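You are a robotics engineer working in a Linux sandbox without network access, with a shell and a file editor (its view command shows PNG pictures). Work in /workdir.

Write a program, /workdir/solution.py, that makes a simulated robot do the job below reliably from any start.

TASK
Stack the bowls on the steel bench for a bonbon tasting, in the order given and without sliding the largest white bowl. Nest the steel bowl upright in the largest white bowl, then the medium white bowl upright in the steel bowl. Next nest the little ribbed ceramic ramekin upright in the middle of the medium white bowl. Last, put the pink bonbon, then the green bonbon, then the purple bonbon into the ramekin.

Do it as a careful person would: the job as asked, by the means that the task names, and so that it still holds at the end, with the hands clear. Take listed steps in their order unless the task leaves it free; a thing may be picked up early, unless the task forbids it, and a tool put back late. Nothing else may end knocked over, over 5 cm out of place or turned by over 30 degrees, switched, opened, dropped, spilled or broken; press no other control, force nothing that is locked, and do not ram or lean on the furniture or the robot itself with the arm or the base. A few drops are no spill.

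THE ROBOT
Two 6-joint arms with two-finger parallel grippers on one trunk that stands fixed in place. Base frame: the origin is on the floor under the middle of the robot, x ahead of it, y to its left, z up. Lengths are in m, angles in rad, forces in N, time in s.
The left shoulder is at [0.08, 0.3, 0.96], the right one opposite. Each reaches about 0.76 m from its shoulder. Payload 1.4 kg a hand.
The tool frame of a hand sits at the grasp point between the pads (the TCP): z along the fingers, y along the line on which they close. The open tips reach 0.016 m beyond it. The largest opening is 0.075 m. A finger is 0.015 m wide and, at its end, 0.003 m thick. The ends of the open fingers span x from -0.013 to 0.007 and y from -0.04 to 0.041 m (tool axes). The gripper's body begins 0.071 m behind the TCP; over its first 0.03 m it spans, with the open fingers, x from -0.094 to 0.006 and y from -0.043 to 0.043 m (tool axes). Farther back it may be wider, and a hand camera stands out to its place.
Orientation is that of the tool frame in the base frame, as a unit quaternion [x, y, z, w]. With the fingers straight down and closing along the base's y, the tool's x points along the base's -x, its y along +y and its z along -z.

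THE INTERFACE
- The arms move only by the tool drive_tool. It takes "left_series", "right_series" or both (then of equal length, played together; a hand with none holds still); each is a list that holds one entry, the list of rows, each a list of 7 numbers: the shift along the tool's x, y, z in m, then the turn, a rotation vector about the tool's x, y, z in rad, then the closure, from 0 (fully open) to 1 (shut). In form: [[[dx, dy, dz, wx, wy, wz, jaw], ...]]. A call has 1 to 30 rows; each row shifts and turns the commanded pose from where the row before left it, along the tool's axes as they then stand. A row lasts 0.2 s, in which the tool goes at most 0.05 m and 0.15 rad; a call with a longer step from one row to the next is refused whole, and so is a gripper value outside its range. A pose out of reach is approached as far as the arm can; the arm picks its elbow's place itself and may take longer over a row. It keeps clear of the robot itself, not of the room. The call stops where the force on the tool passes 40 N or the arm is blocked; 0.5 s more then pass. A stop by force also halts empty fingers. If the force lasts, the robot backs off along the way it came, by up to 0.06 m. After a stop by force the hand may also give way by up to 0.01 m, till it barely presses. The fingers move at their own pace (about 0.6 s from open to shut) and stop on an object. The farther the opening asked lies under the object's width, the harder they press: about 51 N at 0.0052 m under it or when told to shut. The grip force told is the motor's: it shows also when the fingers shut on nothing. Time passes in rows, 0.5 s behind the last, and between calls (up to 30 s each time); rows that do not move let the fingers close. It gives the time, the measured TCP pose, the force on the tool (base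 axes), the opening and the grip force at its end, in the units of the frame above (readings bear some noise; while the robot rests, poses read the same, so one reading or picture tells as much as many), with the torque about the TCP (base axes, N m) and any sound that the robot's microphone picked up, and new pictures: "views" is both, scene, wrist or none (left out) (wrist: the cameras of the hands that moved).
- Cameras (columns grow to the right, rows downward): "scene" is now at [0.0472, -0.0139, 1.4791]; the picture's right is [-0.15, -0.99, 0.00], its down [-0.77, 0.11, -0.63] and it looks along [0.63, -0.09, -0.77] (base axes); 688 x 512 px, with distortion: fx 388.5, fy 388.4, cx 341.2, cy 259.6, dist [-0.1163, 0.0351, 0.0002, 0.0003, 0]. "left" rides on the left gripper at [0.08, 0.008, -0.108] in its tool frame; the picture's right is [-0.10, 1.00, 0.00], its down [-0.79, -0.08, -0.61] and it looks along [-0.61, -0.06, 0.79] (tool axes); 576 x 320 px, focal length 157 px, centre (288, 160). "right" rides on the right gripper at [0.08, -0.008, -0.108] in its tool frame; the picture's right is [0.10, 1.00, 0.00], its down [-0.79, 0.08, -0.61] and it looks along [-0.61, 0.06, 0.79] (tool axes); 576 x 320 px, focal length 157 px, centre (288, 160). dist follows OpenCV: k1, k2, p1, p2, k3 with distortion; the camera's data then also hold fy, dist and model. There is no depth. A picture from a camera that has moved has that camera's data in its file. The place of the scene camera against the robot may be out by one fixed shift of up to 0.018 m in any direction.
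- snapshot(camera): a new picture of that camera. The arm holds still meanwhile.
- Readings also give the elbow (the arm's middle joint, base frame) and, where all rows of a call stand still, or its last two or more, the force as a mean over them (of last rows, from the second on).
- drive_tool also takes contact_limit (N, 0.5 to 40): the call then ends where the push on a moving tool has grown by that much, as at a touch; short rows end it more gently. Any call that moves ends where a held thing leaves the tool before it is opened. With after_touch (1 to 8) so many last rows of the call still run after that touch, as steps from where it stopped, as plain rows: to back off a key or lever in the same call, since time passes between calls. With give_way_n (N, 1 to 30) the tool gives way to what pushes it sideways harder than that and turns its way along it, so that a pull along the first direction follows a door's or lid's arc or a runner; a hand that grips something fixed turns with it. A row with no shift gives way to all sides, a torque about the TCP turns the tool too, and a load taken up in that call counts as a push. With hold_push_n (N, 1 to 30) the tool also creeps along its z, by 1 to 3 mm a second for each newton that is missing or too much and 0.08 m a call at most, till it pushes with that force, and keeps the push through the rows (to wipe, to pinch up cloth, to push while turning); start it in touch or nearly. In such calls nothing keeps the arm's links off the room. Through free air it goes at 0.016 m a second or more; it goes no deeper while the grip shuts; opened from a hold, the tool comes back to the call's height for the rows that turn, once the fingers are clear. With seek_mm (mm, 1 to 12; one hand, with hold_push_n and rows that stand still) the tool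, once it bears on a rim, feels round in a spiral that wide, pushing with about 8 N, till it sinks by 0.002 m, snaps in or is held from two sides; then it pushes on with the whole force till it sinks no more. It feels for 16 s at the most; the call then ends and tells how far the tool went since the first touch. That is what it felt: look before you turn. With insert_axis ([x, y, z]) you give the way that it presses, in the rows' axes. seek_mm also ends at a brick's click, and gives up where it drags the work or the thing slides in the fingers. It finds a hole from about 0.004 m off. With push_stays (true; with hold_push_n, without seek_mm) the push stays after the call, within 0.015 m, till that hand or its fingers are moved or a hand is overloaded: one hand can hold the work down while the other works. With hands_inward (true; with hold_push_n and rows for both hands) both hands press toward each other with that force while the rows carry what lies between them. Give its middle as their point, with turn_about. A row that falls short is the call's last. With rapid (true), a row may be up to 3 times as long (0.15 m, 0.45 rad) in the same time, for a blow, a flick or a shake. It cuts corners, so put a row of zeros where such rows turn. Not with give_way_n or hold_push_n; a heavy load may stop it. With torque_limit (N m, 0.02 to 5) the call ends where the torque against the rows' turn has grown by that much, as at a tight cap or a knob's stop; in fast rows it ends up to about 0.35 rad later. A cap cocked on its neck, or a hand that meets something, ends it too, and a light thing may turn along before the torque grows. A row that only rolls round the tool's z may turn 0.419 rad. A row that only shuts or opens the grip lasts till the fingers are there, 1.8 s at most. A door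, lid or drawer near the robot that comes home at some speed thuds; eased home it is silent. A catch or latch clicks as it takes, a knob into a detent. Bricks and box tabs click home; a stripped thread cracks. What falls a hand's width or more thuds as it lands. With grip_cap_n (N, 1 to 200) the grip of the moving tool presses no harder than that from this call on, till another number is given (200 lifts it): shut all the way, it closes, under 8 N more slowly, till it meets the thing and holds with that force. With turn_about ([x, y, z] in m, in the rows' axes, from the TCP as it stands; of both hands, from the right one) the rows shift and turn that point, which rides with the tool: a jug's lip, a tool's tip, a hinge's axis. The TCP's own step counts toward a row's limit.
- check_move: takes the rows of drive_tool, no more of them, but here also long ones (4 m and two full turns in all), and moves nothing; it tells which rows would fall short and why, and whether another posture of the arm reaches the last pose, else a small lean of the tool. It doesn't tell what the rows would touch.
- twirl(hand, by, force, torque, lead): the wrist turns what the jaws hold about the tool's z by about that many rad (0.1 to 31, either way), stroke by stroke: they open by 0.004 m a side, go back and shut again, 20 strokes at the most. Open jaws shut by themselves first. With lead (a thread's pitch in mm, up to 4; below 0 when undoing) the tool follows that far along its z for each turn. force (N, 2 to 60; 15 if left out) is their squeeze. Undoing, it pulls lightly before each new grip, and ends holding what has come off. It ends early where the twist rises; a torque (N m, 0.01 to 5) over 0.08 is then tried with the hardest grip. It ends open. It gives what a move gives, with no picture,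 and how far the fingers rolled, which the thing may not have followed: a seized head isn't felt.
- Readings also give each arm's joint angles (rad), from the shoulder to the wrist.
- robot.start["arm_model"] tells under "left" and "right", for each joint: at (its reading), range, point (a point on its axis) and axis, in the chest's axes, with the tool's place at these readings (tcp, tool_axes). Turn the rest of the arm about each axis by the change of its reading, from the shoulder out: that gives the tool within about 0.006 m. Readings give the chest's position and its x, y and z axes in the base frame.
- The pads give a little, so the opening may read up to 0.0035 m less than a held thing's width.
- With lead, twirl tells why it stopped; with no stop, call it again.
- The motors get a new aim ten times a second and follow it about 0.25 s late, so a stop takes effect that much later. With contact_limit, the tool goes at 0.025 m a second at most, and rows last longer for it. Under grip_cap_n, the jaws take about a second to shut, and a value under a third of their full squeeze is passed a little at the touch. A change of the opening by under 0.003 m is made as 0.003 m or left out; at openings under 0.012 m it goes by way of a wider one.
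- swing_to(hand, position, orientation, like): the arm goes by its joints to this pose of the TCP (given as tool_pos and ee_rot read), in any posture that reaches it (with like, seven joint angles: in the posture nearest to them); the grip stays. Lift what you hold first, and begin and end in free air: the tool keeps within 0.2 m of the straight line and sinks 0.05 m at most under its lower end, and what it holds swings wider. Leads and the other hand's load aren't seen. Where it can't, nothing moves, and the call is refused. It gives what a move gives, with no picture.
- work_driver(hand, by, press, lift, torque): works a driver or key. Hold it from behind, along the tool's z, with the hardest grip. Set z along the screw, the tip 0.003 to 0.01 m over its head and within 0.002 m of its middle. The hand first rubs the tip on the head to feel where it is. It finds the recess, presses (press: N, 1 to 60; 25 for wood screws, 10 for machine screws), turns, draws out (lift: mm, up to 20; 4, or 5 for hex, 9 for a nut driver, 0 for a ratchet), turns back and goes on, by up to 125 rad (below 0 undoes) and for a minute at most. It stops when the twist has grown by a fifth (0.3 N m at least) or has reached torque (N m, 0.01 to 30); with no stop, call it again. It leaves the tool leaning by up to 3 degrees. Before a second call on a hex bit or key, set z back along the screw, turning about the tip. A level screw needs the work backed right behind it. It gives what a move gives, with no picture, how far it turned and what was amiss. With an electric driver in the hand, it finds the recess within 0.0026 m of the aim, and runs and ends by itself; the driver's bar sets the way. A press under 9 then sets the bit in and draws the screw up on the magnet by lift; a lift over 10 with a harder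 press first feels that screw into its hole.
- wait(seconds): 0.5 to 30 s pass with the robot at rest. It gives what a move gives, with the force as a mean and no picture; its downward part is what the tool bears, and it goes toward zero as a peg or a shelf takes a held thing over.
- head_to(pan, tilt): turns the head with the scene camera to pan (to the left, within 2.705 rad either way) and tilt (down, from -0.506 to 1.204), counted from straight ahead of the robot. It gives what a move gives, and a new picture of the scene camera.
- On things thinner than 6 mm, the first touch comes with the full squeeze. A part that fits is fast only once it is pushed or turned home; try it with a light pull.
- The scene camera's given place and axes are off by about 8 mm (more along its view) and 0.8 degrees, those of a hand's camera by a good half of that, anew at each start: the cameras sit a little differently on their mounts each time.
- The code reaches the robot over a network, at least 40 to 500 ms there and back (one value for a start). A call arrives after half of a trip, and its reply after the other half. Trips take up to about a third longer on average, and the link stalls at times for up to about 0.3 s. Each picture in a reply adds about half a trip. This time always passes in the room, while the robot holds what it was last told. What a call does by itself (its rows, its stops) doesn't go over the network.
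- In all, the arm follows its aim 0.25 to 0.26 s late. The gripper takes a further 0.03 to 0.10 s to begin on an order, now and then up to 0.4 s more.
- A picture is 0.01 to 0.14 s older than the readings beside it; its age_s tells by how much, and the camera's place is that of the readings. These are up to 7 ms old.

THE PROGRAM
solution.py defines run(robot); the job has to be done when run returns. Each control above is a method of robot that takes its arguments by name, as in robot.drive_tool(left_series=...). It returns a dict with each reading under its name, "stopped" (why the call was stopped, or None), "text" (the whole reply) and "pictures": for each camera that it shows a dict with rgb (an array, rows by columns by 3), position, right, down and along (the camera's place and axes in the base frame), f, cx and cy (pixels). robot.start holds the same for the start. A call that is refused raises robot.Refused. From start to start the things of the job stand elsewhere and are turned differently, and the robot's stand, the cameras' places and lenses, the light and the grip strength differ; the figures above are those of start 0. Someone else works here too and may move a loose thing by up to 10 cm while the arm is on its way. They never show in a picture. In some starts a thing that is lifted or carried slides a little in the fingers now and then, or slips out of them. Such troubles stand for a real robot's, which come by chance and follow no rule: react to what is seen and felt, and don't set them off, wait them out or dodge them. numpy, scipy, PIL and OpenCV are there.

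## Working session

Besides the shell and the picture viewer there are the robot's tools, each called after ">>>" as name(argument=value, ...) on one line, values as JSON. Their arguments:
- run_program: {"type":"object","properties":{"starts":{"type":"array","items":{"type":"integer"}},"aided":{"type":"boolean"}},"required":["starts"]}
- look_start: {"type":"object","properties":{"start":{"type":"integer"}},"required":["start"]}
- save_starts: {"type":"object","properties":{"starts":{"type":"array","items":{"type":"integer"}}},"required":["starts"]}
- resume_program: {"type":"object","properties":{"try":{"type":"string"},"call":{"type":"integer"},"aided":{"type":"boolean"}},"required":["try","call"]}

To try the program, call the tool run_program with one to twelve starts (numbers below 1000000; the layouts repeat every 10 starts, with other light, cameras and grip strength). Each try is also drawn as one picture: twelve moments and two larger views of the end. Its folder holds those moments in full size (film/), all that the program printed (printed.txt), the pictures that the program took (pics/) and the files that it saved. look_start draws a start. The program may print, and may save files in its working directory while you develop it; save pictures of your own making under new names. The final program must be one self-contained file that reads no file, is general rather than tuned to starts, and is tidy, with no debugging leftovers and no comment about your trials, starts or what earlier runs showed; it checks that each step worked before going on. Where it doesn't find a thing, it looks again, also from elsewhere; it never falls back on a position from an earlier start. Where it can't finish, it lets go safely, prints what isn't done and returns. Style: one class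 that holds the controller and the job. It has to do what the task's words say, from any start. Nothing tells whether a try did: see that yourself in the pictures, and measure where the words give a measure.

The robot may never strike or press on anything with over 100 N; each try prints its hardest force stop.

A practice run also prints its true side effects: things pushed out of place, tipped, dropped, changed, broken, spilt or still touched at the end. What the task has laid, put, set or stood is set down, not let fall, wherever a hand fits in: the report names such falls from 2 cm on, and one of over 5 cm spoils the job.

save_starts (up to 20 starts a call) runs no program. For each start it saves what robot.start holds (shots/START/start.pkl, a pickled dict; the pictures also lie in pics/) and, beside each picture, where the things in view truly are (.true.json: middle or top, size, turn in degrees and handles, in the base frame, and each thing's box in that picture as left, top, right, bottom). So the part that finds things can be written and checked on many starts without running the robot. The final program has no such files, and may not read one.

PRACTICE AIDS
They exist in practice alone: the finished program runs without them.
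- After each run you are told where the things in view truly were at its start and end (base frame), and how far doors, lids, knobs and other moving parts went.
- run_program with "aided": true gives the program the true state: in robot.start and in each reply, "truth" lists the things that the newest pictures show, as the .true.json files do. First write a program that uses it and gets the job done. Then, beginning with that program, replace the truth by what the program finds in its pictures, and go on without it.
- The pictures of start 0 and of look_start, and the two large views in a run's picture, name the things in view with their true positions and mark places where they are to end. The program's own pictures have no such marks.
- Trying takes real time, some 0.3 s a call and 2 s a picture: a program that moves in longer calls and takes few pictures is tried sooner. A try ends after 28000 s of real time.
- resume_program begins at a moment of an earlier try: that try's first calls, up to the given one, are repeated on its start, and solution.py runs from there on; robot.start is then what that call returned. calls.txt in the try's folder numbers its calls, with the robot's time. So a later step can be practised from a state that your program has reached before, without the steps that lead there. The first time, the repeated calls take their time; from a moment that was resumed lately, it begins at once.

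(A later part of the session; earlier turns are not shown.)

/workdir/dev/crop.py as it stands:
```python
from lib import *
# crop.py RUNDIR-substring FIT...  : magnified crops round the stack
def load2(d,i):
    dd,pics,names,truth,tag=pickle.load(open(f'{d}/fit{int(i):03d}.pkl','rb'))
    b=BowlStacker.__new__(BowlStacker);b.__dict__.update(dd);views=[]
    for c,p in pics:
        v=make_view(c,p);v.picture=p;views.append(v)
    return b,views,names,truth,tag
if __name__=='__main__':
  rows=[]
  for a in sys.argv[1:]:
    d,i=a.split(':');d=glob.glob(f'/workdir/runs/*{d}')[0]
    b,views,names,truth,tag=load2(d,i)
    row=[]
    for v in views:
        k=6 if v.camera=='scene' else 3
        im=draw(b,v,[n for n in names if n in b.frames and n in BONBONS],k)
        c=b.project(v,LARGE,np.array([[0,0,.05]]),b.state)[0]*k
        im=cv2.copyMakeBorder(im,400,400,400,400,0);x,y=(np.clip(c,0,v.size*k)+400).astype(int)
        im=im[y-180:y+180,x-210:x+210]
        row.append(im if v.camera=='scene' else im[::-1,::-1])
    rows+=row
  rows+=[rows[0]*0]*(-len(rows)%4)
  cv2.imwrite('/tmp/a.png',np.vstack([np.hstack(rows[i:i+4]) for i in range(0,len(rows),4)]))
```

```bash
cd /workdir/dev; cat summ.py gf.py; cat src/x_exp5.py; cat mine.py; ls /workdir/runs | tail -30
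```

```text
import sys,re,glob
# summ.py RUN [starts]: the course of each try in short
for d in sorted(glob.glob(f'/workdir/runs/{int(sys.argv[1]):03d}_start*'),key=lambda d:int(d.split('start')[1])):
    s=d.split('start')[1]
    if sys.argv[2:] and s not in sys.argv[2:]: continue
    out=f'S{s}:';lar=None;last='';fit=0
    for l in open(d+'/dev.txt'):
        l=l.rstrip();m=re.search(r'fit(\d+)',l)
        if m: fit=int(m[1])
        m=re.search(r'lar \[ *(\S+) +(\S+?) *\]',l)
        if m:
            p=(float(m[1]),float(m[2]))
            if lar and abs(p[0]-lar[0])+abs(p[1]-lar[1])>2.5: out+=f' LAR{p[0]-lar[0]:+.0f}{p[1]-lar[1]:+.0f}@f{fit}';lar=p
            lar=lar or p
        if m:=re.search(r'TAKE (.)\S+ (...).* pitch (\d+) gape (\S+)',l): out+=f' | f{fit+1} {m[2]}.{m[1]}{m[3]}'+('n' if m[4] in('0.037','0.018') else '')
        elif m:=re.search(r'(?:jaws .|PINCHED) (0.0|True|False)(?: ->)? (\S+) F (\S+)',l): out+=f' o{m[2]}'+(f'/{m[3]}' if m[1]!='0.0' else '')
        elif m:=re.search(r'LAY .* \[',l): out+=' >bench'
        elif m:=re.search(r'release cost \S+ at \[.* (\S+) *\] tilt (\d+)',l): last=f' h{float(m[1]):.0f}t{m[2]}'
        elif 'let go, moved' in l: out+=last;last=''
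        elif 'PEER' in l: out+=' PEER'+l.split('PEER')[1][:9].replace(' ','')
        elif '!!' in l:
            if 'swing' not in l: out+=' !!'+l.split()[1]+(' SLIP' if 'left the tool' in l else ' '+l[-60:])
        elif not l.startswith('[') and 'left the tool' not in l: out+=' {'+l[:70].replace('Not seen where expected','unseen').replace(' bonbon','').replace('hand ','')+'}'
    print(out)
from t_survey import *
import re
# gf.py RUN START from to hand
d=f'/workdir/runs/{int(sys.argv[1]):03d}_start{sys.argv[2]}';L=pickle.load(open(d+'/log.pkl','rb'));h=sys.argv[5]
for i in range(int(sys.argv[3]),int(sys.argv[4])):
    n,kw,r=L[i]
    if n=='snapshot':
        if kw['camera']!='scene': print('     ',i+1,[(tname(o)[:3],(np.array(o['centre'])*1e3).round().astype(int).tolist(),o['tilt'],{k:v for k,v in o.items() if k not in('name','centre','size','yaw','tilt','box','bbox')}) for o in r.get('truth',[]) if tname(o) in BONBONS])
        continue
    if h+'_opening' in r and h+'_series' in kw: print(i+1,n[:5],len(kw[h+'_series'][0]),'t',r['time'],'cl %.1f'%((1-kw[h+'_series'][0][-1][6])*75),kw.get('grip_cap_n',''),'o',r[h+'_opening'],'F',r[h+'_gripper_force'],r[h+'_tool_pos'],r[h+'_ft_force'],r['stopped'] or '')

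class Exp(Dev):
    out = ''
    def update(s, views, hands=()): return BowlStacker.update(s, views, hands)
    def fit(s, views, names):
        r = super().fit(views, [n for n in names if n not in BOWLS[1:] or not s.only])
        for n in s.known(names): r.setdefault(n, SimpleNamespace(cameras=set(), missed=False, gone=False, support=0, weight=0))
        return r
    only = False
    def jaws(s, hand, opening, rows=1, **o):
        arm = s.arms[hand]; arm.closure = float(1 - opening / WIDEST)
        r = s.robot.drive_tool(views='none', **{hand + '_series': [[[0, 0, 0, 0, 0, 0, arm.closure]] * rows]}, **o); s.read(r)
        if r['stopped']: arm.command = arm_frames(hand, arm.q)[-1]
        return f'{arm.opening * 1e3:.1f}/{arm.squeeze:.1f}' + '!' * bool(r['stopped'])
    def series(s, hand, name, count, pitch):
        arm = s.arms[hand]; s.tag = name
        for p in np.radians(np.arange(pitch, 66, 3)):
            cos, sin = np.cos(p), np.sin(p); x, z = -sin * Z - cos * Y, -cos * Z + sin * Y
            g = from_axes(x, np.cross(z, x), z, 3 * MM * Z - SHAPES[name].aim * Y) @ rigid(shift=-CORNER)
            c, g = s.rate_takes(hand, s.pose(name), g[None], 0.046); g = g[0]
            if c[0] < 1.9 or np.isfinite(c[0]) and p > 0.8: break
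        s.set_jaws(hand, 0.046, grip_cap_n=2)
        s.travel(hand, backed_off(s.pose(name) @ g, 0.05)); s.look(hand, name)
        s.move(hand, backed_off(s.pose(name) @ g, 0.03), 1, 0.015); s.look(hand, name)
        a = unit(g[:3, 2] * [1, 1, 0]); out = ''; fails = 0
        for k in range(count):
            if k % 2 == 0:
                if k: s.jaws(hand, 0.046); s.move(hand, backed_off(s.pose(name) @ g, 0.02), 0, 0.02); s.doubt(name, 0, np.array([0.002, 0.002, 0])); s.look(hand, None)
                if s.place_of(name)[0] < 0.505: break
                s.touch_down(hand, s.pose(name) @ g @ rigid(shift=Y * s.rng.uniform(-.002, .002)))
                m = (s.place_of(hand) - (s.pose(name) @ g)[:3, 3]) * 1e3; out += f' [{m @ a:.0f},{m[2]:.0f}]'
            T = 0.0285 + s.rng.uniform(-.0003, .0003); up = (0.006, 0.009)[s.rng.integers(2)]; out += ' |' + 'ab'[up > .007]; stalls = 0; ok = False
            while T > 0.0245:
                s.jaws(hand, T + up, grip_cap_n=2)
                out += f' {T * 1e3:.1f}>' + s.jaws(hand, T)
                short = arm.opening > T + 0.0013
                if short and stalls < 2: stalls += 1; s.ease(hand, arm.bias); continue
                if arm.squeeze > 2.2: ok = True; break
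                T -= np.clip((3.3 - arm.squeeze) / 2200, 0.0005, 0.0013)
            if not ok: break
        note('SER', name[:3], f'{np.degrees(p):.0f}', out, '' if ok else 'FAIL')
        s.jaws(hand, 0.044); s.move(hand, backed_off(s.pose(hand), 0.05), 0, 0.02); s.doubt(name, 0, np.array([0.006, 0.006, 0]))
    def work(s):
        s.rng = np.random.default_rng(int(s.robot.start['pictures']['scene']['rgb'].sum()))
        s.clear_view(); s.survey()
        for hand, name, n in ('right', PINK, 2), ('left', GREEN, 2), ('left', PURPLE, 2):
            for i in range(n):
                try:
                    if not s.arms[hand].calibrated: s.calibrate(hand)
                    s.only = True
                    if name not in s.frames: s.withdraw(); s.survey()
                    if name not in s.frames or s.place_of(name)[0] < 0.505: continue
                    s.series(hand, name, 10, (26, 32)[i % 2] if name == PURPLE else (38, 44)[i % 2])
                except (RuntimeError, s.robot.Refused) as e:
                    note('ERR', e); s.attempt(lambda: s.set_jaws(hand, 0.044)); s.attempt(s.withdraw)
        s.withdraw()
Dev = Exp
import pickle,glob,sys
import numpy as np
def closings(runs):
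  out=[]
  for run in runs:
    for d in sorted(glob.glob(f'/workdir/runs/{run:03d}_start*')):
        try: log=pickle.load(open(d+'/log.pkl','rb'))
        except Exception: continue
        cap={'left':200,'right':200};ask={'left':75,'right':75};o={'left':75,'right':75};F={'left':0,'right':0};t=0;ser=0;first=True
        for i,(name,kw,r) in enumerate(log):
            if 'time' not in r: continue
            if name=='drive_tool':
              for h in cap:
                if h+'_series' in kw:
                    rows=kw[h+'_series'][0];cap[h]=kw.get('grip_cap_n',cap[h]);a=(1-rows[-1][6])*75
                    if np.abs(np.array(rows)[:,:3]).sum()>0.004: ser+=1;first=True
                    if a<ask[h]-0.1 and 12<a<32:
                        out.append(dict(run=run,s=int(d.split('start')[1]),i=i,h=h,ser=ser,first=first,cap=cap[h],step=ask[h]-a,o0=o[h],F0=F[h],ask=a,o=r[h+'_opening']*1e3,F=r[h+'_gripper_force'],stop=bool(r['stopped']),dt=r['time']-t,rows=len(rows),moving=bool(np.abs(np.array(rows)[:,:6]).sum()>0)));first=False
                    ask[h]=a
            t=r['time']
            for h in cap: o[h]=r[h+'_opening']*1e3;F[h]=r[h+'_gripper_force']
  for k,c in enumerate(out):
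    same=lambda e:(e['run'],e['s'],e['ser'])==(c['run'],c['s'],c['ser']) and e['F']>0.9 and e['F']<9 and e['o']<e['ask']+1.6
    b=[e['o']+e['F']/3.5 for e in out[max(k-5,0):k] if same(e)][-2:];a=[e['o']+e['F']/3.5 for e in out[k+1:k+7] if same(e)][:2]
    c['Wb']=np.mean(b) if b else np.nan;c['Wa']=np.mean(a) if a else np.nan
    c['Wo']=c['o']+c['F']/3.5 if c['F']>0.9 else np.nan
  return out
if __name__=='__main__':
    C=closings(range(22,32));pickle.dump(C,open('closings.pkl','wb'))
    C=[c for c in C if c['cap']<=2 and c['rows']==1]
    print(len(C))
    for name,sel in [('step3',lambda c:2.5<c['step']<3.6),('step<2.5',lambda c:c['step']<=2.5),('step6',lambda c:5.9<c['step']<6.1),('step9',lambda c:8.9<c['step']<9.1),('other<10',lambda c:3.6<c['step']<10 and abs(c['step']-6)>.1 and abs(c['step']-9)>.1),('>10',lambda c:c['step']>10)]:
        S=[c for c in C if sel(c)]
        free=np.array([c['o']-c['ask'] for c in S if c['F']<0.5 and not c['stop']])
        print(name,len(S),'free',len(free),np.histogram(free,np.arange(-3.25,3.3,.5))[0])
        for lo,hi in (-3,-1),(-1,0),(0,.5),(.5,1),(1,1.5),(1.5,2),(2,3),(3,9):
            T=[c for c in S if lo<=c['Wb']-c['ask']<hi]
            if T: print(f'   depth {lo}..{hi}: n {len(T)} stop {sum(c["stop"] for c in T)} F>6 {sum(c["F"]>6 for c in T)} drop {sum(c["stop"] and not (c["Wo"]>c["Wb"]-2) for c in T)}',' aim',np.histogram([c['o']-c['F']/5-c['ask'] for c in T],np.arange(-3.25,3.3,.5))[0])
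027_start20
027_start21
027_start22
027_start23
027_start27
027_start29
028_start21
028_start23
028_start27
028_start29
029_start10
029_start11
029_start12
029_start13
029_start14
029_start15
029_start16
029_start17
029_start18
029_start19
030_start20
030_start21
030_start22
030_start23
030_start28
030_start29
031_start13
031_start21
031_start23
031_start29
```

```bash
cd /workdir/dev; python summ.py 29; python mine.py
```

```text
S10: | f3 ste.r46 o2.4 h0t0 | f12 med.l60 o4.3 h1t0 | f21 ram.l48 o6.2 h4t0 | f29 pin.r48 {The pink is not seen where it was expected.} | f33 pin.r44 o30.2/9.7 !!169 SLIP h3t0 | f41 gre.l44 o28.6/2.4 h13t7 | f50 pur.l24 o27.3/3.4 h21t21 {The purple is not seen where it was expected.} PEERin_bowls {real 1145 cpu 68 robot 436}
S11: | f3 ste.r57 o4.4 h4t0 LAR-3+1@f10 | f12 med.l64 o4.8 h9t3 | f20 ram.l60 o5.8 h18t6 | f28 pin.r48 !!164 SLIP !!172 SLIP o21.6/6.2 h20t14 | f36 gre.l44 o28.2/3.2 >bench h0t0 | f44 gre.r48 o26.5/4.9 h29t14 | f52 pur.l32 o30.6/0.1 {The left has no good grip on the purple.} | f56 pur.l32 o30.4/0.1 {The left has no good grip on the purple.} | f60 pur.l36 o29.2/0.1 {The left has no good grip on the purple.} | f64 pur.l36 !!418 SLIP o25.9/0.0 {The left has no good grip on the purple.} | f68 pur.l36 o21.2/3.5 {The left does not hold the purple.} | f73 pur.l36 o21.8/0.1 {The left has no good grip on the purple.} | f77 pur.l36 !!543 SLIP | f81 pur.l40 o20.5/0.0 {The left has no good grip on the purple.} | f85 pur.l44 o20.6/0.1 {The left has no good grip on the purple.} | f89 pur.l44 o24.2/2.5 >bench h0t0 | f97 pur.r44 o27.4/2.3 h28t14 {real 2463 cpu 107 robot 965}
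S12: | f3 ste.r57 o4.1 h5t0 | f12 med.l64 o4.7 h4t0 | f20 ram.l56 o5.9 h9t0 | f28 pin.r48 o27.2/2.6 h10t0 | f36 gre.r48 o28.6/2.3 h15t7 | f44 pur.r36 {The purple is not seen where it was expected.} | f48 pur.l32 o30.4/0.0 {The left has no good grip on the purple.} | f52 pur.l32 !!290 SLIP o25.9/6.1 >bench h0t0 | f60 pur.r36 !!333 SLIP o27.5/4.4 !!338 SLIP h26t7 {real 1376 cpu 75 robot 516}
S13: | f3 ste.r50 o2.5 h2t0 LAR-2-1@f10 | f12 med.l56 o4.7 h5t0 | f21 ram.l52 o6.3 h6t0 | f29 pin.r48 o28.0/3.2 h4t0 | f37 gre.l40 o28.3/3.6 h12t14 | f45 pur.r40 !!257 SLIP o26.0/6.2 !!258 SLIP | f50 pur.r44 o27.2/2.6 h18t10 {real 1141 cpu 66 robot 430}
S14: | f3 ste.r50 o3.5 h2t0 LAR-3+0@f10 | f12 med.l64 o4.6 h12t6 | f20 ram.l60 o6.4 >bench h0t0 | f28 ram.r60 o7.8 h11t0 | f36 pin.r44 !!194 SLIP o28.1/3.9 h6t7 | f44 gre.r48 o28.1/2.9 h16t0 | f52 pur.r48 o31.5/0.1 {The right has no good grip on the purple.} | f56 pur.r48 LAR-1-2@f60 o31.5/0.1 {The right has no good grip on the purple.} LAR+1-3@f61 | f62 pur.r48n o27.6/0.3 {The right has no good grip on the purple.} | f66 pur.r48n o24.4/3.1 h18t10 PEERin_bowls {real 1885 cpu 73 robot 705}
S15: | f3 ste.r53 o2.4 h3t0 | f12 med.l64 o4.8 h3t0 | f21 ram.l60 o6.5 >bench h0t0 | f29 ram.r48 o6.1 h5t0 | f37 pin.r48 o29.9/2.8 !!197 SLIP h6t0 | f43 pin.r44 o29.2/3.2 h9t7 | f51 gre.l44 o28.2/4.6 >bench h0t0 | f59 gre.r44 !!315 SLIP o31.3/0.0 {The right has no good grip on the green.} | f63 gre.r44 o27.9/2.6 h18t14 | f71 pur.l32 o27.2/2.7 >bench h0t0 | f79 pur.r36 o27.9/2.4 h20t7 {The purple is not seen where it was expected.} PEERin_bowls {real 2140 cpu 83 robot 804}
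S16: | f3 ste.r53 o2.4 h0t0 | f12 med.l64 o5.5 h4t0 | f21 ram.l52 o5.9 h7t0 | f29 pin.r48 o26.4/5.8 h13t7 | f37 gre.l48 o26.2/5.9 h17t7 | f45 pur.l28 !!254 SLIP o26.6/4.6 h28t21 {The purple is not seen where it was expected.} PEERin_bowls {real 1086 cpu 59 robot 413}
S17: | f3 ste.r61 o3.7 h6t0 | f12 med.l64 o2.3 h0t0 | f21 ram.l60 o6.7 h14t3 | f29 pin.r48 o27.7/2.7 h21t14 | f37 gre.l48 o27.4/2.9 h31t21 | f45 pur.r48 !!265 SLIP o26.4/5.6 h28t7 {The purple is not seen where it was expected.} PEERin_bowls {real 1130 cpu 46 robot 435}
S18: | f3 ste.r53 o4.8 h4t0 | f12 med.l64 o4.2 h4t0 | f20 ram.l60 o5.7 h10t3 | f30 pin.r48 !!166 SLIP o27.6/5.8 h14t7 | f38 gre.l44 !!218 SLIP o31.2/0.0 {The left has no good grip on the green.} | f43 gre.l44 o31.2/0.0 {The left has no good grip on the green.} | f47 gre.l44 o22.5/4.5 >bench h0t0 | f55 gre.r48 o27.3/3.0 h19t7 | f64 pur.l32 !!391 SLIP o31.8/0.0 {The left has no good grip on the purple.} | f68 pur.l32 o26.4/2.6 >bench h0t0 | f76 pur.r40 o27.0/2.6 h24t7 {The purple is not seen where it was expected.} PEERin_bowls {real 2009 cpu 82 robot 760}
S19: | f3 ste.r57 o3.8 h4t0 LAR-2-1@f10 | f12 med.l64 o4.3 h3t0 | f21 ram.l60 o6.7 >bench h2t0 | f29 ram.r48 o5.2 h3t0 | f37 pin.r44 o26.7/2.4 h9t7 | f45 gre.l44 o27.5/4.0 >bench h0t0 | f53 gre.r48 o27.0/3.7 h18t7 | f62 pur.l32 o27.3/3.0 >bench h0t0 | f70 pur.r32 o27.5/2.4 h16t7 {real 1570 cpu 75 robot 580}
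2268
step3 190 free 122 [ 0  0  3 12 31 32 29 12  2  0  0  1  0]
   depth -3..-1: n 48 stop 0 F>6 0 drop 0  aim [ 0  0  0  9 16 10  6  7  0  0  0  0  0]
   depth -1..0: n 12 stop 0 F>6 0 drop 0  aim [0 0 4 1 2 4 1 0 0 0 0 0 0]
   depth 0..0.5: n 12 stop 0 F>6 0 drop 0  aim [0 3 2 1 1 2 1 1 1 0 0 0 0]
   depth 0.5..1: n 10 stop 0 F>6 2 drop 0  aim [0 2 0 5 1 0 1 1 0 0 0 0 0]
   depth 1..1.5: n 14 stop 3 F>6 1 drop 0  aim [0 0 1 3 2 4 1 1 0 1 0 0 0]
   depth 1.5..2: n 5 stop 1 F>6 0 drop 1  aim [0 0 0 0 0 0 2 3 0 0 0 0 0]
   depth 2..3: n 4 stop 0 F>6 0 drop 0  aim [0 0 0 0 0 0 2 0 0 0 1 1 0]
step<2.5 0 free 0 [0 0 0 0 0 0 0 0 0 0 0 0 0]
step6 1692 free 747 [  0   1   0  57 109 182 237 159   2   0   0   0   0]
   depth -3..-1: n 238 stop 0 F>6 0 drop 0  aim [ 0  0  0 34 55 61 62 25  0  0  0  0  1]
   depth -1..0: n 187 stop 0 F>6 0 drop 0  aim [ 0  0  0 23 38 54 54 18  0  0  0  0  0]
   depth 0..0.5: n 106 stop 1 F>6 2 drop 0  aim [ 0  4  0 12 20 29 30 11  0  0  0  0  0]
   depth 0.5..1: n 149 stop 10 F>6 4 drop 0  aim [ 1  2  0 15 31 37 45 15  0  0  0  0  0]
   depth 1..1.5: n 172 stop 9 F>6 1 drop 0  aim [ 0  0  0 15 43 38 58 17  1  0  0  0  0]
   depth 1.5..2: n 118 stop 9 F>6 6 drop 1  aim [ 0  0  1  7 18 27 41 22  0  1  1  0  0]
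   depth 2..3: n 52 stop 1 F>6 1 drop 1  aim [ 0  1  0  0 10 14 18  8  0  1  0  0  0]
   depth 3..9: n 16 stop 1 F>6 1 drop 1  aim [0 0 0 1 5 8 0 0 0 0 2 0 0]
step9 259 free 59 [ 0  0  0  2  1 13 24 19  0  0  0  0  0]
   depth -3..-1: n 7 stop 0 F>6 0 drop 0  aim [0 0 0 0 0 2 4 1 0 0 0 0 0]
   depth -1..0: n 34 stop 0 F>6 0 drop 0  aim [ 0  0  0  3  0 10 13  8  0  0  0  0  0]
   depth 0..0.5: n 19 stop 0 F>6 1 drop 0  aim [0 1 1 1 0 3 9 4 0 0 0 0 0]
   depth 0.5..1: n 32 stop 3 F>6 1 drop 0  aim [ 0  1  0  3  2  8 14  3  0  0  0  0  0]
   depth 1..1.5: n 43 stop 2 F>6 0 drop 0  aim [ 0  1  0  4  5 19 11  3  0  0  0  0  0]
   depth 1.5..2: n 30 stop 0 F>6 1 drop 0  aim [ 0  1  0  0  2  6 16  5  0  0  0  0  0]
   depth 2..3: n 9 stop 1 F>6 0 drop 0  aim [0 0 0 0 2 2 2 3 0 0 0 0 0]
   depth 3..9: n 2 stop 0 F>6 0 drop 0  aim [0 0 0 0 1 1 0 0 0 0 0 0 0]
other<10 0 free 0 [0 0 0 0 0 0 0 0 0 0 0 0 0]
>10 127 free 105 [ 0  0  6  6  8 23 36 25  1  0  0  0  0]
```

```bash
cd /workdir/dev; grep -n "TAKE\|CLOSED\|jaws\|PINCH\|fit\|ease\|!!" /workdir/runs/029_start11/dev.txt | sed -n '/purple/,$p' | cut -c1-230 | head -150
```

```text
209:[296   374s] TAKE left purple bonbon pitch 32 gape 0.046
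210:[297   375s]     jaws l 46.0 -> 46.2 F 0.0 moved [-0.0  0.0 -0.4]
212:[301   383s]   fit52 lar 88/87 ste 80/76 med 92/79 ram 60/- pin 100/- gre 0x/- pur 100/100 | pur err [-3.2  0.9 -0.7] tilt 0/0 rel [-60.0 191.0 -34.0] lar [687.0 -59.0]
214:[305   387s]   fit53 lar 90/85 ste 78/- med 92/71 ram 63/- pin 100/- gre 0x/- pur 100/100 | pur err [-3.0  0.8 -0.7] tilt 0/0 rel [-60.0 191.0 -34.0] lar [687.0 -59.0]
217:[309   392s]     ease, moved [-1.5  0.5 -0.2] bias [ 3.8 -0.4 16.1  9.2 -5.4  8.0]
218:[311   392s]   fit54 lar 89/96 ste 78/- med 92/- ram 77/- pin 100/- gre 0x/- pur -/100 | pur err [-2.9  0.6 -0.7] tilt 0/0 rel [-60.0 191.0 -34.0] lar [687.0 -59.0]
219:[311   392s]     CLOSED IN along -0.9 side 0.9 up -1.0
220:[316   400s]     jaws l 27.9 -> 27.4 F 1.3 moved [0.1 0.1 0.1]
221:[318   402s]     jaws l 26.4 -> 25.6 F 1.0 moved [ 0.3 -0.1  0.7]
222:[319   403s]     PINCHED False 30.6 F 0.1
223:[320   404s]     ease, moved [0.2 1.6 0.2] bias [ 1.9 -4.8  5.2  0.2 -2.5  3.9]
224:[321   405s]     jaws l 46.0 -> 45.6 F 0.0 moved [-0.0 -0.3 -0.0]
228:[322   406s]     ease, moved [1.0 1.1 2.7] bias [0.0 0.0 0.0 0.0 0.0 0.0]
229:[323   407s]     jaws l 50.6 -> 50.6 F 0.0 moved [-0.4 -0.6 -1.2]
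233:[327   418s]   fit55 lar 90 ste 80 med 92 ram 63 pin 100 gre 0x pur 100 | pur err [-3.3  1.4 -0.7] tilt 0/0 rel [-58.0 191.0 -34.0] lar [687.0 -59.0]
234:[327   418s] TAKE left purple bonbon pitch 32 gape 0.046
235:[328   422s]     jaws l 46.0 -> 45.6 F 0.1 moved [0.0 0.1 0.2]
237:[332   430s]   fit56 lar 89/86 ste 80/81 med 88/85 ram 67/- pin 100/- gre 0x/- pur 100/100 | pur err [-2.4  1.3 -0.7] tilt 0/0 rel [-58.0 191.0 -34.0] lar [687.0 -59.0]
239:[336   434s]   fit57 lar 89/81 ste 76/- med 90/69 ram 70/- pin 100/- gre 0x/- GONE pur 100/100 | pur err [-2.4  1.3 -0.7] tilt 0/0 rel [-58.0 191.0 -34.0] lar [687.0 -59.0]
242:[341   440s]     ease, moved [0.2 0.5 0.3] bias [ 3.1 12.0  5.6 13.7 -5.9  8.9]
243:[343   440s]   fit58 lar 88/96 ste 78/- med 92/- ram 70/- pin 100/- gre 0x/- pur -/100 | pur err [-2.5  1.4 -0.7] tilt 0/0 rel [-58.0 191.0 -34.0] lar [687.0 -59.0]
244:[343   440s]     CLOSED IN along 0.4 side -0.1 up -1.5
245:[346   444s]     jaws l 29.3 -> 29.0 F 1.9 moved [ 0.3 -0.4 -0.0]
246:[350   449s]     jaws l 25.8 -> 25.4 F 1.8 moved [ 0.2 -0.2  0.2]
247:[351   450s]     PINCHED False 30.4 F 0.1
248:[352   451s]     ease, moved [ 0.2  1.2 -0.3] bias [ 1.5  1.3 -0.0  2.3 -2.7  4.4]
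249:[353   452s]     jaws l 46.0 -> 46.4 F 0.2 moved [0.4 1.2 0.2]
253:[354   453s]     ease, moved [2.1 1.3 4.8] bias [0.0 0.0 0.0 0.0 0.0 0.0]
254:[355   455s]     jaws l 51.4 -> 51.4 F 0.0 moved [-0.5 -0.1 -1.5]
258:[359   465s]   fit59 lar 94 ste 80 med 88 ram 70 pin 100 gre 0x pur 100 | pur err [-3.2  2.0 -0.7] tilt 0/0 rel [-59.0 189.0 -34.0] lar [687.0 -59.0]
259:[359   465s] TAKE left purple bonbon pitch 36 gape 0.046
260:[360   469s]     jaws l 46.0 -> 46.4 F 0.1 moved [-0.1  0.2  0.2]
262:[364   477s]   fit60 lar 88/73 ste 78/75 med 94/89 ram 73/- pin 100/- gre 0x/- pur 100/100 | pur err [-2.9  0.9 -0.7] tilt 0/0 rel [-59.0 189.0 -34.0] lar [687.0 -59.0]
264:[368   481s]   fit61 lar 89/85 ste 80/- med 88/- ram 67/- pin 100/- gre 0x/- pur 100/100 | pur err [-1.9  1.4 -0.7] tilt 0/0 rel [-59.0 189.0 -34.0] lar [687.0 -59.0]
267:[371   485s]     ease, moved [-1.1  0.6 -0.6] bias [ 2.5  4.4  4.3 14.4 -4.1  7.0]
268:[373   485s]   fit62 lar 92/88 ste 78/- med 88/- ram 73/- pin 100/- gre 0x/- pur -/100 | pur err [-1.8  1.7 -0.7] tilt 0/0 rel [-59.0 189.0 -34.0] lar [687.0 -59.0]
269:[373   485s]     CLOSED IN along -0.8 side 0.4 up -0.3
270:[382   494s]     jaws l 25.3 -> 25.9 F 1.0 moved [ 0.0 -0.2 -0.2]
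271:[387   499s]     PINCHED False 29.2 F 0.1
272:[388   500s]     ease, moved [-0.0  1.1  1.0] bias [ 1.2 -2.4 -0.8  2.3 -2.5  3.4]
273:[389   501s]     jaws l 46.0 -> 46.1 F 0.1 moved [ 0.9 -0.4 -0.3]
277:[390   502s]     ease, moved [ 0.7  0.4 -0.2] bias [0.0 0.0 0.0 0.0 0.0 0.0]
278:[391   503s]     jaws l 51.1 -> 51.2 F 0.1 moved [ 0.2  0.1 -0.0]
282:[395   513s]   fit63 lar 93 ste 80 med 90 ram 70 pin 100 gre 0x pur 100 | pur err [-3.4  2.2 -0.7] tilt 0/0 rel [-55.0 185.0 -34.0] lar [687.0 -59.0]
283:[395   513s] TAKE left purple bonbon pitch 36 gape 0.046
284:[396   517s]     jaws l 46.0 -> 46.2 F 0.0 moved [ 0.1 -0.1  0.1]
286:[400   525s]   fit64 lar 90/77 ste 76/73 med 90/83 ram 67/- pin 100/- gre 0x/- pur 100/100 | pur err [-2.7  0.6 -0.7] tilt 0/0 rel [-55.0 185.0 -34.0] lar [687.0 -59.0]
288:[404   529s]   fit65 lar 90/88 ste 78/- med 92/- ram 67/- pin 100/- gre 0x/- pur 100/100 | pur err [-1.8  0.6 -0.7] tilt 0/0 rel [-55.0 185.0 -34.0] lar [687.0 -59.0]
291:[409   535s]     ease, moved [-2.1  0.7 -1.1] bias [ 3.3 -1.5 13.0 11.6 -4.5  5.9]
292:[411   535s]   fit66 lar 90/100 ste 78/- med 90/- ram 77/- pin 100/- gre 0x/- pur -/100 | pur err [-2.0  0.5 -0.7] tilt 0/0 rel [-55.0 185.0 -34.0] lar [687.0 -59.0]
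293:[411   535s]     CLOSED IN along -1.4 side -0.7 up -1.2
294:   !! 418 drive_tool stopped in row 1 (left hand): the held thing left the tool; the commanded pose is now the measured one {}
295:[424   549s]     jaws l 22.2 -> 22.8 F 1.4 moved [0.0 0.0 0.0]
296:[427   552s]     PINCHED False 25.9 F 0.0
297:[428   553s]     ease, moved [-0.4 -1.0 -0.1] bias [ 1.7 -5.4  3.5  0.7 -2.5  2.9]
298:[429   554s]     jaws l 46.0 -> 45.8 F 0.0 moved [1.4 3.4 0.5]
302:[430   555s]     ease, moved [ 0.1  0.7 -0.3] bias [0.0 0.0 0.0 0.0 0.0 0.0]
303:[431   556s]     jaws l 50.8 -> 50.9 F 0.1 moved [0.3 0.5 0.1]
307:[435   566s]   fit67 lar 90 ste 78 med 90 ram 70 pin 100 gre 0x pur 100 | pur err [-4.6  1.3 -0.7] tilt 0/0 rel [-47.0 183.0 -34.0] lar [687.0 -59.0]
308:[435   566s] TAKE left purple bonbon pitch 36 gape 0.046
309:[436   570s]     jaws l 46.0 -> 45.8 F 0.1 moved [-0.6 -0.0 -0.1]
311:[440   578s]   fit68 lar 89/78 ste 78/67 med 90/74 ram 70/- pin 100/- gre 0x/- pur 100/100 | pur err [-2.4  1.6 -0.7] tilt 0/0 rel [-47.0 183.0 -34.0] lar [687.0 -59.0]
313:[444   582s]   fit69 lar 89/89 ste 78/- med 88/- ram 73/- pin 100/- gre 0x/- pur 100/100 | pur err [-1.7  1.3 -0.7] tilt 0/0 rel [-47.0 183.0 -34.0] lar [687.0 -59.0]
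316:[449   588s]     ease, moved [0.1 0.0 0.3] bias [-0.4 11.6 -2.7 13.9  3.1 -0.4]
317:[451   588s]   fit70 lar 90/93 ste 80/- med 90/- ram 73/- pin 100/- gre 0x/- pur -/100 | pur err [-1.8  1.3 -0.7] tilt 0/0 rel [-47.0 183.0 -34.0] lar [687.0 -59.0]
318:[451   588s]     CLOSED IN along 2.3 side 0.1 up -1.3
319:[458   596s]     jaws l 26.4 -> 26.2 F 1.8 moved [ 0.2 -0.1  0.1]
320:[460   598s]     jaws l 25.3 -> 24.6 F 2.0 moved [ 1.1 -0.4  0.5]
321:[464   602s]     jaws l 21.4 -> 21.2 F 3.5 moved [ 0.1 -0.1 -0.0]
322:[464   602s]     PINCHED True 21.2 F 3.5
326:[469   607s]     ease, moved [-0.4 -0.3 -0.3] bias [-0.3 -1.0 -4.6  1.3  1.2 -0.6]
327:[470   608s]     jaws l 25.6 -> 25.7 F 0.1 moved [-0.1  0.2  1.8]
331:[474   619s]   fit71 lar 89 ste 82 med 90 ram 73 pin 100 gre 0x
332:[474   619s]   fit72 lar 89 ste 81 med 90 ram 73 pin 100 gre 0x pur 100 | pur err [-4.3  1.4 -0.1] tilt 0/0 rel [-49.0 182.0 -34.0] lar [687.0 -59.0]
333:[474   619s] TAKE left purple bonbon pitch 36 gape 0.046
334:[475   623s]     jaws l 46.0 -> 45.7 F 0.1 moved [-0.2  0.7 -0.4]
336:[479   632s]   fit73 lar 92/85 ste 80/80 med 90/82 ram 70/- pin 100/- gre 0x/- pur 100/100 | pur err [-3.4  1.6 -0.1] tilt 0/0 rel [-49.0 182.0 -34.0] lar [687.0 -59.0]
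338:[482   634s]   fit74 lar 90/89 ste 78/- med 90/- ram 73/- pin 100/- gre 0x/- pur 100/100 | pur err [-3.1  1.8 -0.1] tilt 0/0 rel [-49.0 182.0 -34.0] lar [687.0 -59.0]
341:[487   641s]     ease, moved [-0.3  0.2 -0.5] bias [-1.4 11.2  6.1  8.3  2.6  3.2]
342:[489   641s]   fit75 lar 88/92 ste 81/- med 92/- ram 73/- pin 100/- gre 0x/- pur -/100 | pur err [-3.2  1.6 -0.1] tilt 0/0 rel [-49.0 182.0 -34.0] lar [687.0 -59.0]
343:[489   641s]     CLOSED IN along 0.4 side -0.1 up -1.7
344:[498   650s]     jaws l 25.4 -> 24.7 F 1.1 moved [ 0.4 -0.6  1.1]
345:[504   656s]     jaws l 19.4 -> 19.0 F 1.2 moved [ 0.4 -0.1  0.4]
346:[507   659s]     PINCHED False 21.8 F 0.1
347:[508   660s]     ease, moved [-0.2 -0.0  0.7] bias [-0.7  0.9  0.1 -1.0  1.3  1.5]
348:[509   661s]     jaws l 46.0 -> 45.8 F 0.1 moved [-0.0  0.0 -0.1]
352:[510   662s]     ease, moved [-0.7 -0.5 -2.1] bias [0.0 0.0 0.0 0.0 0.0 0.0]
353:[511   664s]     jaws l 50.8 -> 50.9 F 0.1 moved [-0.0  0.4 -0.2]
357:[515   674s]   fit76 lar 93 ste 81 med 88 ram 77 pin 100 gre 0x pur 100 | pur err [-6.3  2.0 -0.1] tilt 0/0 rel [-39.0 177.0 -34.0] lar [687.0 -59.0]
358:[515   674s] TAKE left purple bonbon pitch 36 gape 0.046
359:[516   678s]     jaws l 46.0 -> 45.8 F 0.1 moved [-0.0  0.1  0.1]
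361:[520   686s]   fit77 lar 90/73 ste 78/62 med 94/69 ram 73/- pin 100/- gre 0x/- pur 100/100 | pur err [-3.9  1.7 -0.1] tilt 0/0 rel [-39.0 177.0 -34.0] lar [687.0 -59.0]
363:[523   689s]   fit78 lar 92/100 ste 78/- med 86/- ram 70/- pin 100/- gre 0x/- pur 100/100 | pur err [-3.2  1.5 -0.1] tilt 0/0 rel [-39.0 177.0 -34.0] lar [687.0 -59.0]
366:[527   694s]     ease, moved [-0.8  0.3 -0.1] bias [ 0.7 12.6 -5.5 12.2  4.2  0.9]
367:[529   694s]   fit79 lar 93/100 ste 85/- med 90/- ram 73/- pin 100/- gre 0x/- pur -/100 | pur err [-3.2  1.5 -0.1] tilt 0/0 rel [-39.0 177.0 -34.0] lar [687.0 -59.0]
368:[529   694s]     CLOSED IN along 1.8 side 0.6 up -1.8
369:[536   704s]     jaws l 27.0 -> 26.2 F 1.1 moved [0.2 0.0 0.3]
370:[538   706s]     jaws l 25.1 -> 25.6 F 1.9 moved [0.0 0.0 0.0]
371:[542   710s]     jaws l 22.5 -> 25.0 F 1.6 moved [-0.3 -0.2 -2.1]
372:   !! 543 drive_tool stopped in row 2 (left hand): the held thing left the tool; the commanded pose is now the measured one {}
375:[545   713s]     ease, moved [ 2.3 -0.4  8.7] bias [ 0.3  1.4 -5.8  0.8  2.1  0.4]
376:[546   714s]     jaws l 26.0 -> 25.9 F 0.1 moved [0.5 0.0 0.3]
380:[550   725s]   fit80 lar 92 ste 78 med 88 ram 73 pin 100 gre 0x pur 100 | pur err [-13.0   5.5  -0.2] tilt 0/0 rel [-27.0 172.0 -34.0] lar [687.0 -59.0]
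381:[550   725s] TAKE left purple bonbon pitch 40 gape 0.046
382:[551   729s]     jaws l 46.0 -> 45.8 F 0.2 moved [-0.2 -0.1  0.1]
384:[555   737s]   fit81 lar 92/73 ste 81/- med 90/83 ram 67/- pin 100/- gre 0x/- pur 100/100 | pur err [-10.3   4.0  -0.2] tilt 0/0 rel [-27.0 172.0 -34.0] lar [687.0 -59.0]
386:[559   741s]   fit82 lar 90/100 ste 81/- med 90/- ram 80/- pin 100/- gre 0x/- pur -/100 | pur err [-10.0   3.9  -0.2] tilt 0/0 rel [-27.0 172.0 -34.0] lar [687.0 -59.0]
389:[562   745s]     ease, moved [-1.5  0.8 -0.8] bias [  0.2  13.1 -13.4  21.0   0.7  -1.8]
390:[564   745s]   fit83 lar 92/89 ste 81/- med 90/- ram 73/- pin 100/- gre 0x/- pur -/100 | pur err [-9.9  4.0 -0.1] tilt 0/0 rel [-27.0 172.0 -34.0] lar [687.0 -59.0]
391:[564   745s]     CLOSED IN along -1.8 side -0.4 up -2.3
392:[575   757s]     jaws l 23.6 -> 23.2 F 1.2 moved [ 0.0 -0.4  0.1]
393:[584   767s]     PINCHED False 20.5 F 0.0
394:[585   768s]     ease, moved [ 0.3 -0.2  1.0] bias [ 0.1  1.6 -9.8  4.8  0.1 -1.0]
395:[586   769s]     jaws l 46.0 -> 45.5 F 0.0 moved [-0.1  0.0 -0.3]
399:[587   770s]     ease, moved [-0.9  0.6 -2.7] bias [0.0 0.0 0.0 0.0 0.0 0.0]
400:[588   771s]     jaws l 50.5 -> 50.5 F 0.1 moved [ 0.1 -0.6 -1.0]
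404:[592   782s]   fit84 lar 93 ste 81 med 86 ram 73 pin 100 gre 0x pur 100 | pur err [-8.8  3.5 -0.2] tilt 0/0 rel [-18.0 166.0 -34.0] lar [687.0 -59.0]
405:[592   782s] TAKE left purple bonbon pitch 44 gape 0.046
406:[593   785s]     jaws l 46.0 -> 45.5 F 0.1 moved [-0.2  0.4 -0.2]
408:[597   794s]   fit85 lar 88/67 ste 80/- med 92/87 ram 67/- pin 100/- gre 0x/- GONE pur 100/100 | pur err [-5.2  2.4 -0.1] tilt 0/0 rel [-18.0 166.0 -34.0] lar [687.0 -59.0]
410:[600   797s]   fit86 lar 92/94 ste 83/- med 90/- ram 73/- pin 100/- gre 0x/- pur 100/100 | pur err [-4.8  2.8 -0.1] tilt 0/0 rel [-18.0 166.0 -34.0] lar [687.0 -59.0]
413:[605   803s]     ease, moved [ 0.1 -0.1 -0.0] bias [  1.7  23.6 -19.4  27.3   2.2   2.5]
414:[607   803s]   fit87 lar 89/100 ste 80/- med 90/- ram 73/- pin 100/- gre 0x/- pur -/100 | pur err [-4.8  2.8 -0.1] tilt 0/0 rel [-18.0 166.0 -34.0] lar [687.0 -59.0]
415:[607   803s]     CLOSED IN along 1.2 side -0.3 up -1.9
416:[627   824s]     PINCHED False 20.6 F 0.1
417:[628   825s]     ease, moved [-0.6 -0.0 -1.8] bias [  0.9   6.8 -12.9   7.4   0.5   1.2]
418:[629   826s]     jaws l 46.0 -> 45.6 F 0.0 moved [1.6 3.1 0.1]
422:[630   827s]     ease, moved [0.2 0.7 0.1] bias [0.0 0.0 0.0 0.0 0.0 0.0]
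423:[631   828s]     jaws l 50.6 -> 50.6 F 0.0 moved [0.1 0.5 0.1]
427:[635   839s]   fit88 lar 92 ste 80 med 86 ram 73 pin 100 gre 0x pur 100 | pur err [-7.2  3.7 -0.2] tilt 0/0 rel [ -9.0 159.0 -34.0] lar [687.0 -59.0]
428:[635   839s] TAKE left purple bonbon pitch 44 gape 0.046
429:[636   843s]     jaws l 46.0 -> 45.6 F 0.1 moved [-0.1  0.1 -0.1]
431:[640   852s]   fit89 lar 93/79 ste 78/- med 92/82 ram 77/- pin 100/- gre 0x/- pur 100/100 | pur err [-5.5  2.2 -0.1] tilt 0/0 rel [ -9.0 159.0 -34.0] lar [687.0 -59.0]
433:[644   856s]   fit90 lar 90/97 ste 81/- med 90/- ram 67/- pin 100/- gre 0x/- pur -/100 | pur err [-5.7  2.0 -0.1] tilt 0/0 rel [ -9.0 159.0 -34.0] lar [687.0 -59.0]
436:[648   861s]     ease, moved [-0.5  0.4 -0.1] bias [ -0.3  30.0 -34.9  34.0   0.7  -4.8]
437:[650   861s]   fit91 lar 92/100 ste 78/- med 92/- ram 80/- pin 100/- gre 0x/- pur -/100 | pur err [-6.0  2.3 -0.2] tilt 0/0 rel [ -9.0 159.0 -34.0] lar [687.0 -59.0]
438:[650   861s]     CLOSED IN along 1.0 side -0.3 up -2.4
439:[653   866s]     jaws l 28.4 -> 28.0 F 1.6 moved [ 0.1 -0.2  0.1]
440:[655   868s]     jaws l 27.1 -> 26.5 F 1.7 moved [ 1.2 -0.6  1.3]
441:[657   870s]     jaws l 25.6 -> 25.8 F 1.9 moved [0.3 1.0 2.4]
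442:[659   872s]     jaws l 24.9 -> 24.2 F 2.5 moved [0.3 0.1 0.2]
443:[659   872s]     PINCHED True 24.2 F 2.5
445:[663   874s]   fit92 lar 89/83 ste 78/- med 92/- ram 67/- pin 100/- gre 0x/- pur -/100 | pur err [-6.3  3.2 -0.2] tilt 2/2 rel [ -7.0 156.0  -7.0] lar [687.0 -59.0]
447:[663   874s]   release cost 0.3 at [0.0 0.0 0.0] tilt 0
449:[666   878s]   fit93 lar 92/85 ste 81/- med 88/- ram 73/- pin 100/- gre 0x/- pur -/100 | pur err [-7.6  5.3  0.6] tilt 1/1 rel [-102.0  111.0  -25.0] lar [687.0 -59.0]
450:[666   878s]   release cost 0.3 at [0.0 0.0 0.0] tilt 0
453:[671   882s]   fit94 lar 92/76 ste 81/- med 88/- ram 70/- pin 100/- gre 0x/- pur -/100 | pur err [-7.8  6.0  0.7] tilt 0/1 rel [-103.0  108.0  -25.0] lar [687.0 -59.0]
454:[671   882s]   release cost 0.3 at [0.0 0.0 0.0] tilt 0
457:[675   885s]   fit95 lar 93/75 ste 80/- med 90/- ram 83/- pin 100/- gre 0x/- pur -/100 | pur err [-8.8  6.0  0.1] tilt 0/1 rel [-103.0  108.0  -25.0] lar [687.0 -59.0]
459:[677   888s]     ease, moved [-0.4 -0.2 -1.0] bias [ 0.7  4.7 -9.8  4.5 -2.1 -0.1]
```

```bash
cd /workdir/dev; cat look.py; cat t_survey.py | head -30; python look.py 029_start11:54 029_start11:58 029_start11:62 029_start11:66 029_start10:52 029_start19:64
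```

```text
from crop import *
# look.py RUN:FIT[n] ... scene crop + hand view, as the program had them (n: no marks)
rows=[]
for a in sys.argv[1:]:
    d,i=a.split(':');d=glob.glob(f'/workdir/runs/*{d}')[0]
    b,views,names,truth,tag=load2(d,i.rstrip('npb'))
    if 'p' not in i and 'n' not in i: b.update(views)
    im=pair(b,views,[] if 'n' in i else [n for n in names if n in b.frames],'b' in i)
    im=(255*(im/255)**.7).astype(np.uint8);cv2.putText(im,a,(3,24),0,.8,(0,255,255),2);rows.append(cv2.resize(im,None,fx=.7,fy=.7,interpolation=cv2.INTER_AREA))
cv2.imwrite('/tmp/a.png',np.vstack(rows))
from lib import *
def tname(o):
    n=o['name']
    if n=='mixing bowl': return LARGE if o['size'][0]>.19 else STEEL
    if o['centre'][0]>.77 and 'bonbon' in n: return None
    return {'weighing bowl':MEDIUM,'ramekin':RAMEKIN,'heart bonbon':PINK,'pointed bonbon':GREEN,'domed bonbon':PURPLE}.get(n)
if __name__=='__main__':
  for i in range(int(sys.argv[1]),int(sys.argv[2])):
    s=pickle.load(open(f'../shots/{i}/start.pkl','rb'));T={tname(o):o for o in json.load(open(glob.glob(f'../shots/{i}/pics/*scene*.true.json')[0]))['things']}
    b=BowlStacker(SimpleNamespace(start=s));t=time.time();v=make_view('scene',s['pictures']['scene'])
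    b.find_missing([v],b.find_on_bench);b.find_strays(v);V=b.update([v])
    off=b.place_of(LARGE)[:2]-T[LARGE]['centre'][:2] if LARGE in b.frames else 0
    out=f'{i:2d} {time.time()-t:.1f}s g{v.grain:.2f} st{len(b.strays)}'
    for n in SHAPES:
        out+=f' | {n[:3]} '+(('%3.0f %3.0f'%tuple((b.place_of(n)[:2]-T[n]['centre'][:2]-off*(n!=LARGE))*1e3) if n in T else '  ?   ?')+' %.2f'%V[n].support if n in b.frames else ' -- missing ' if n in T else ' -- (hidden)')
    print(out)
```

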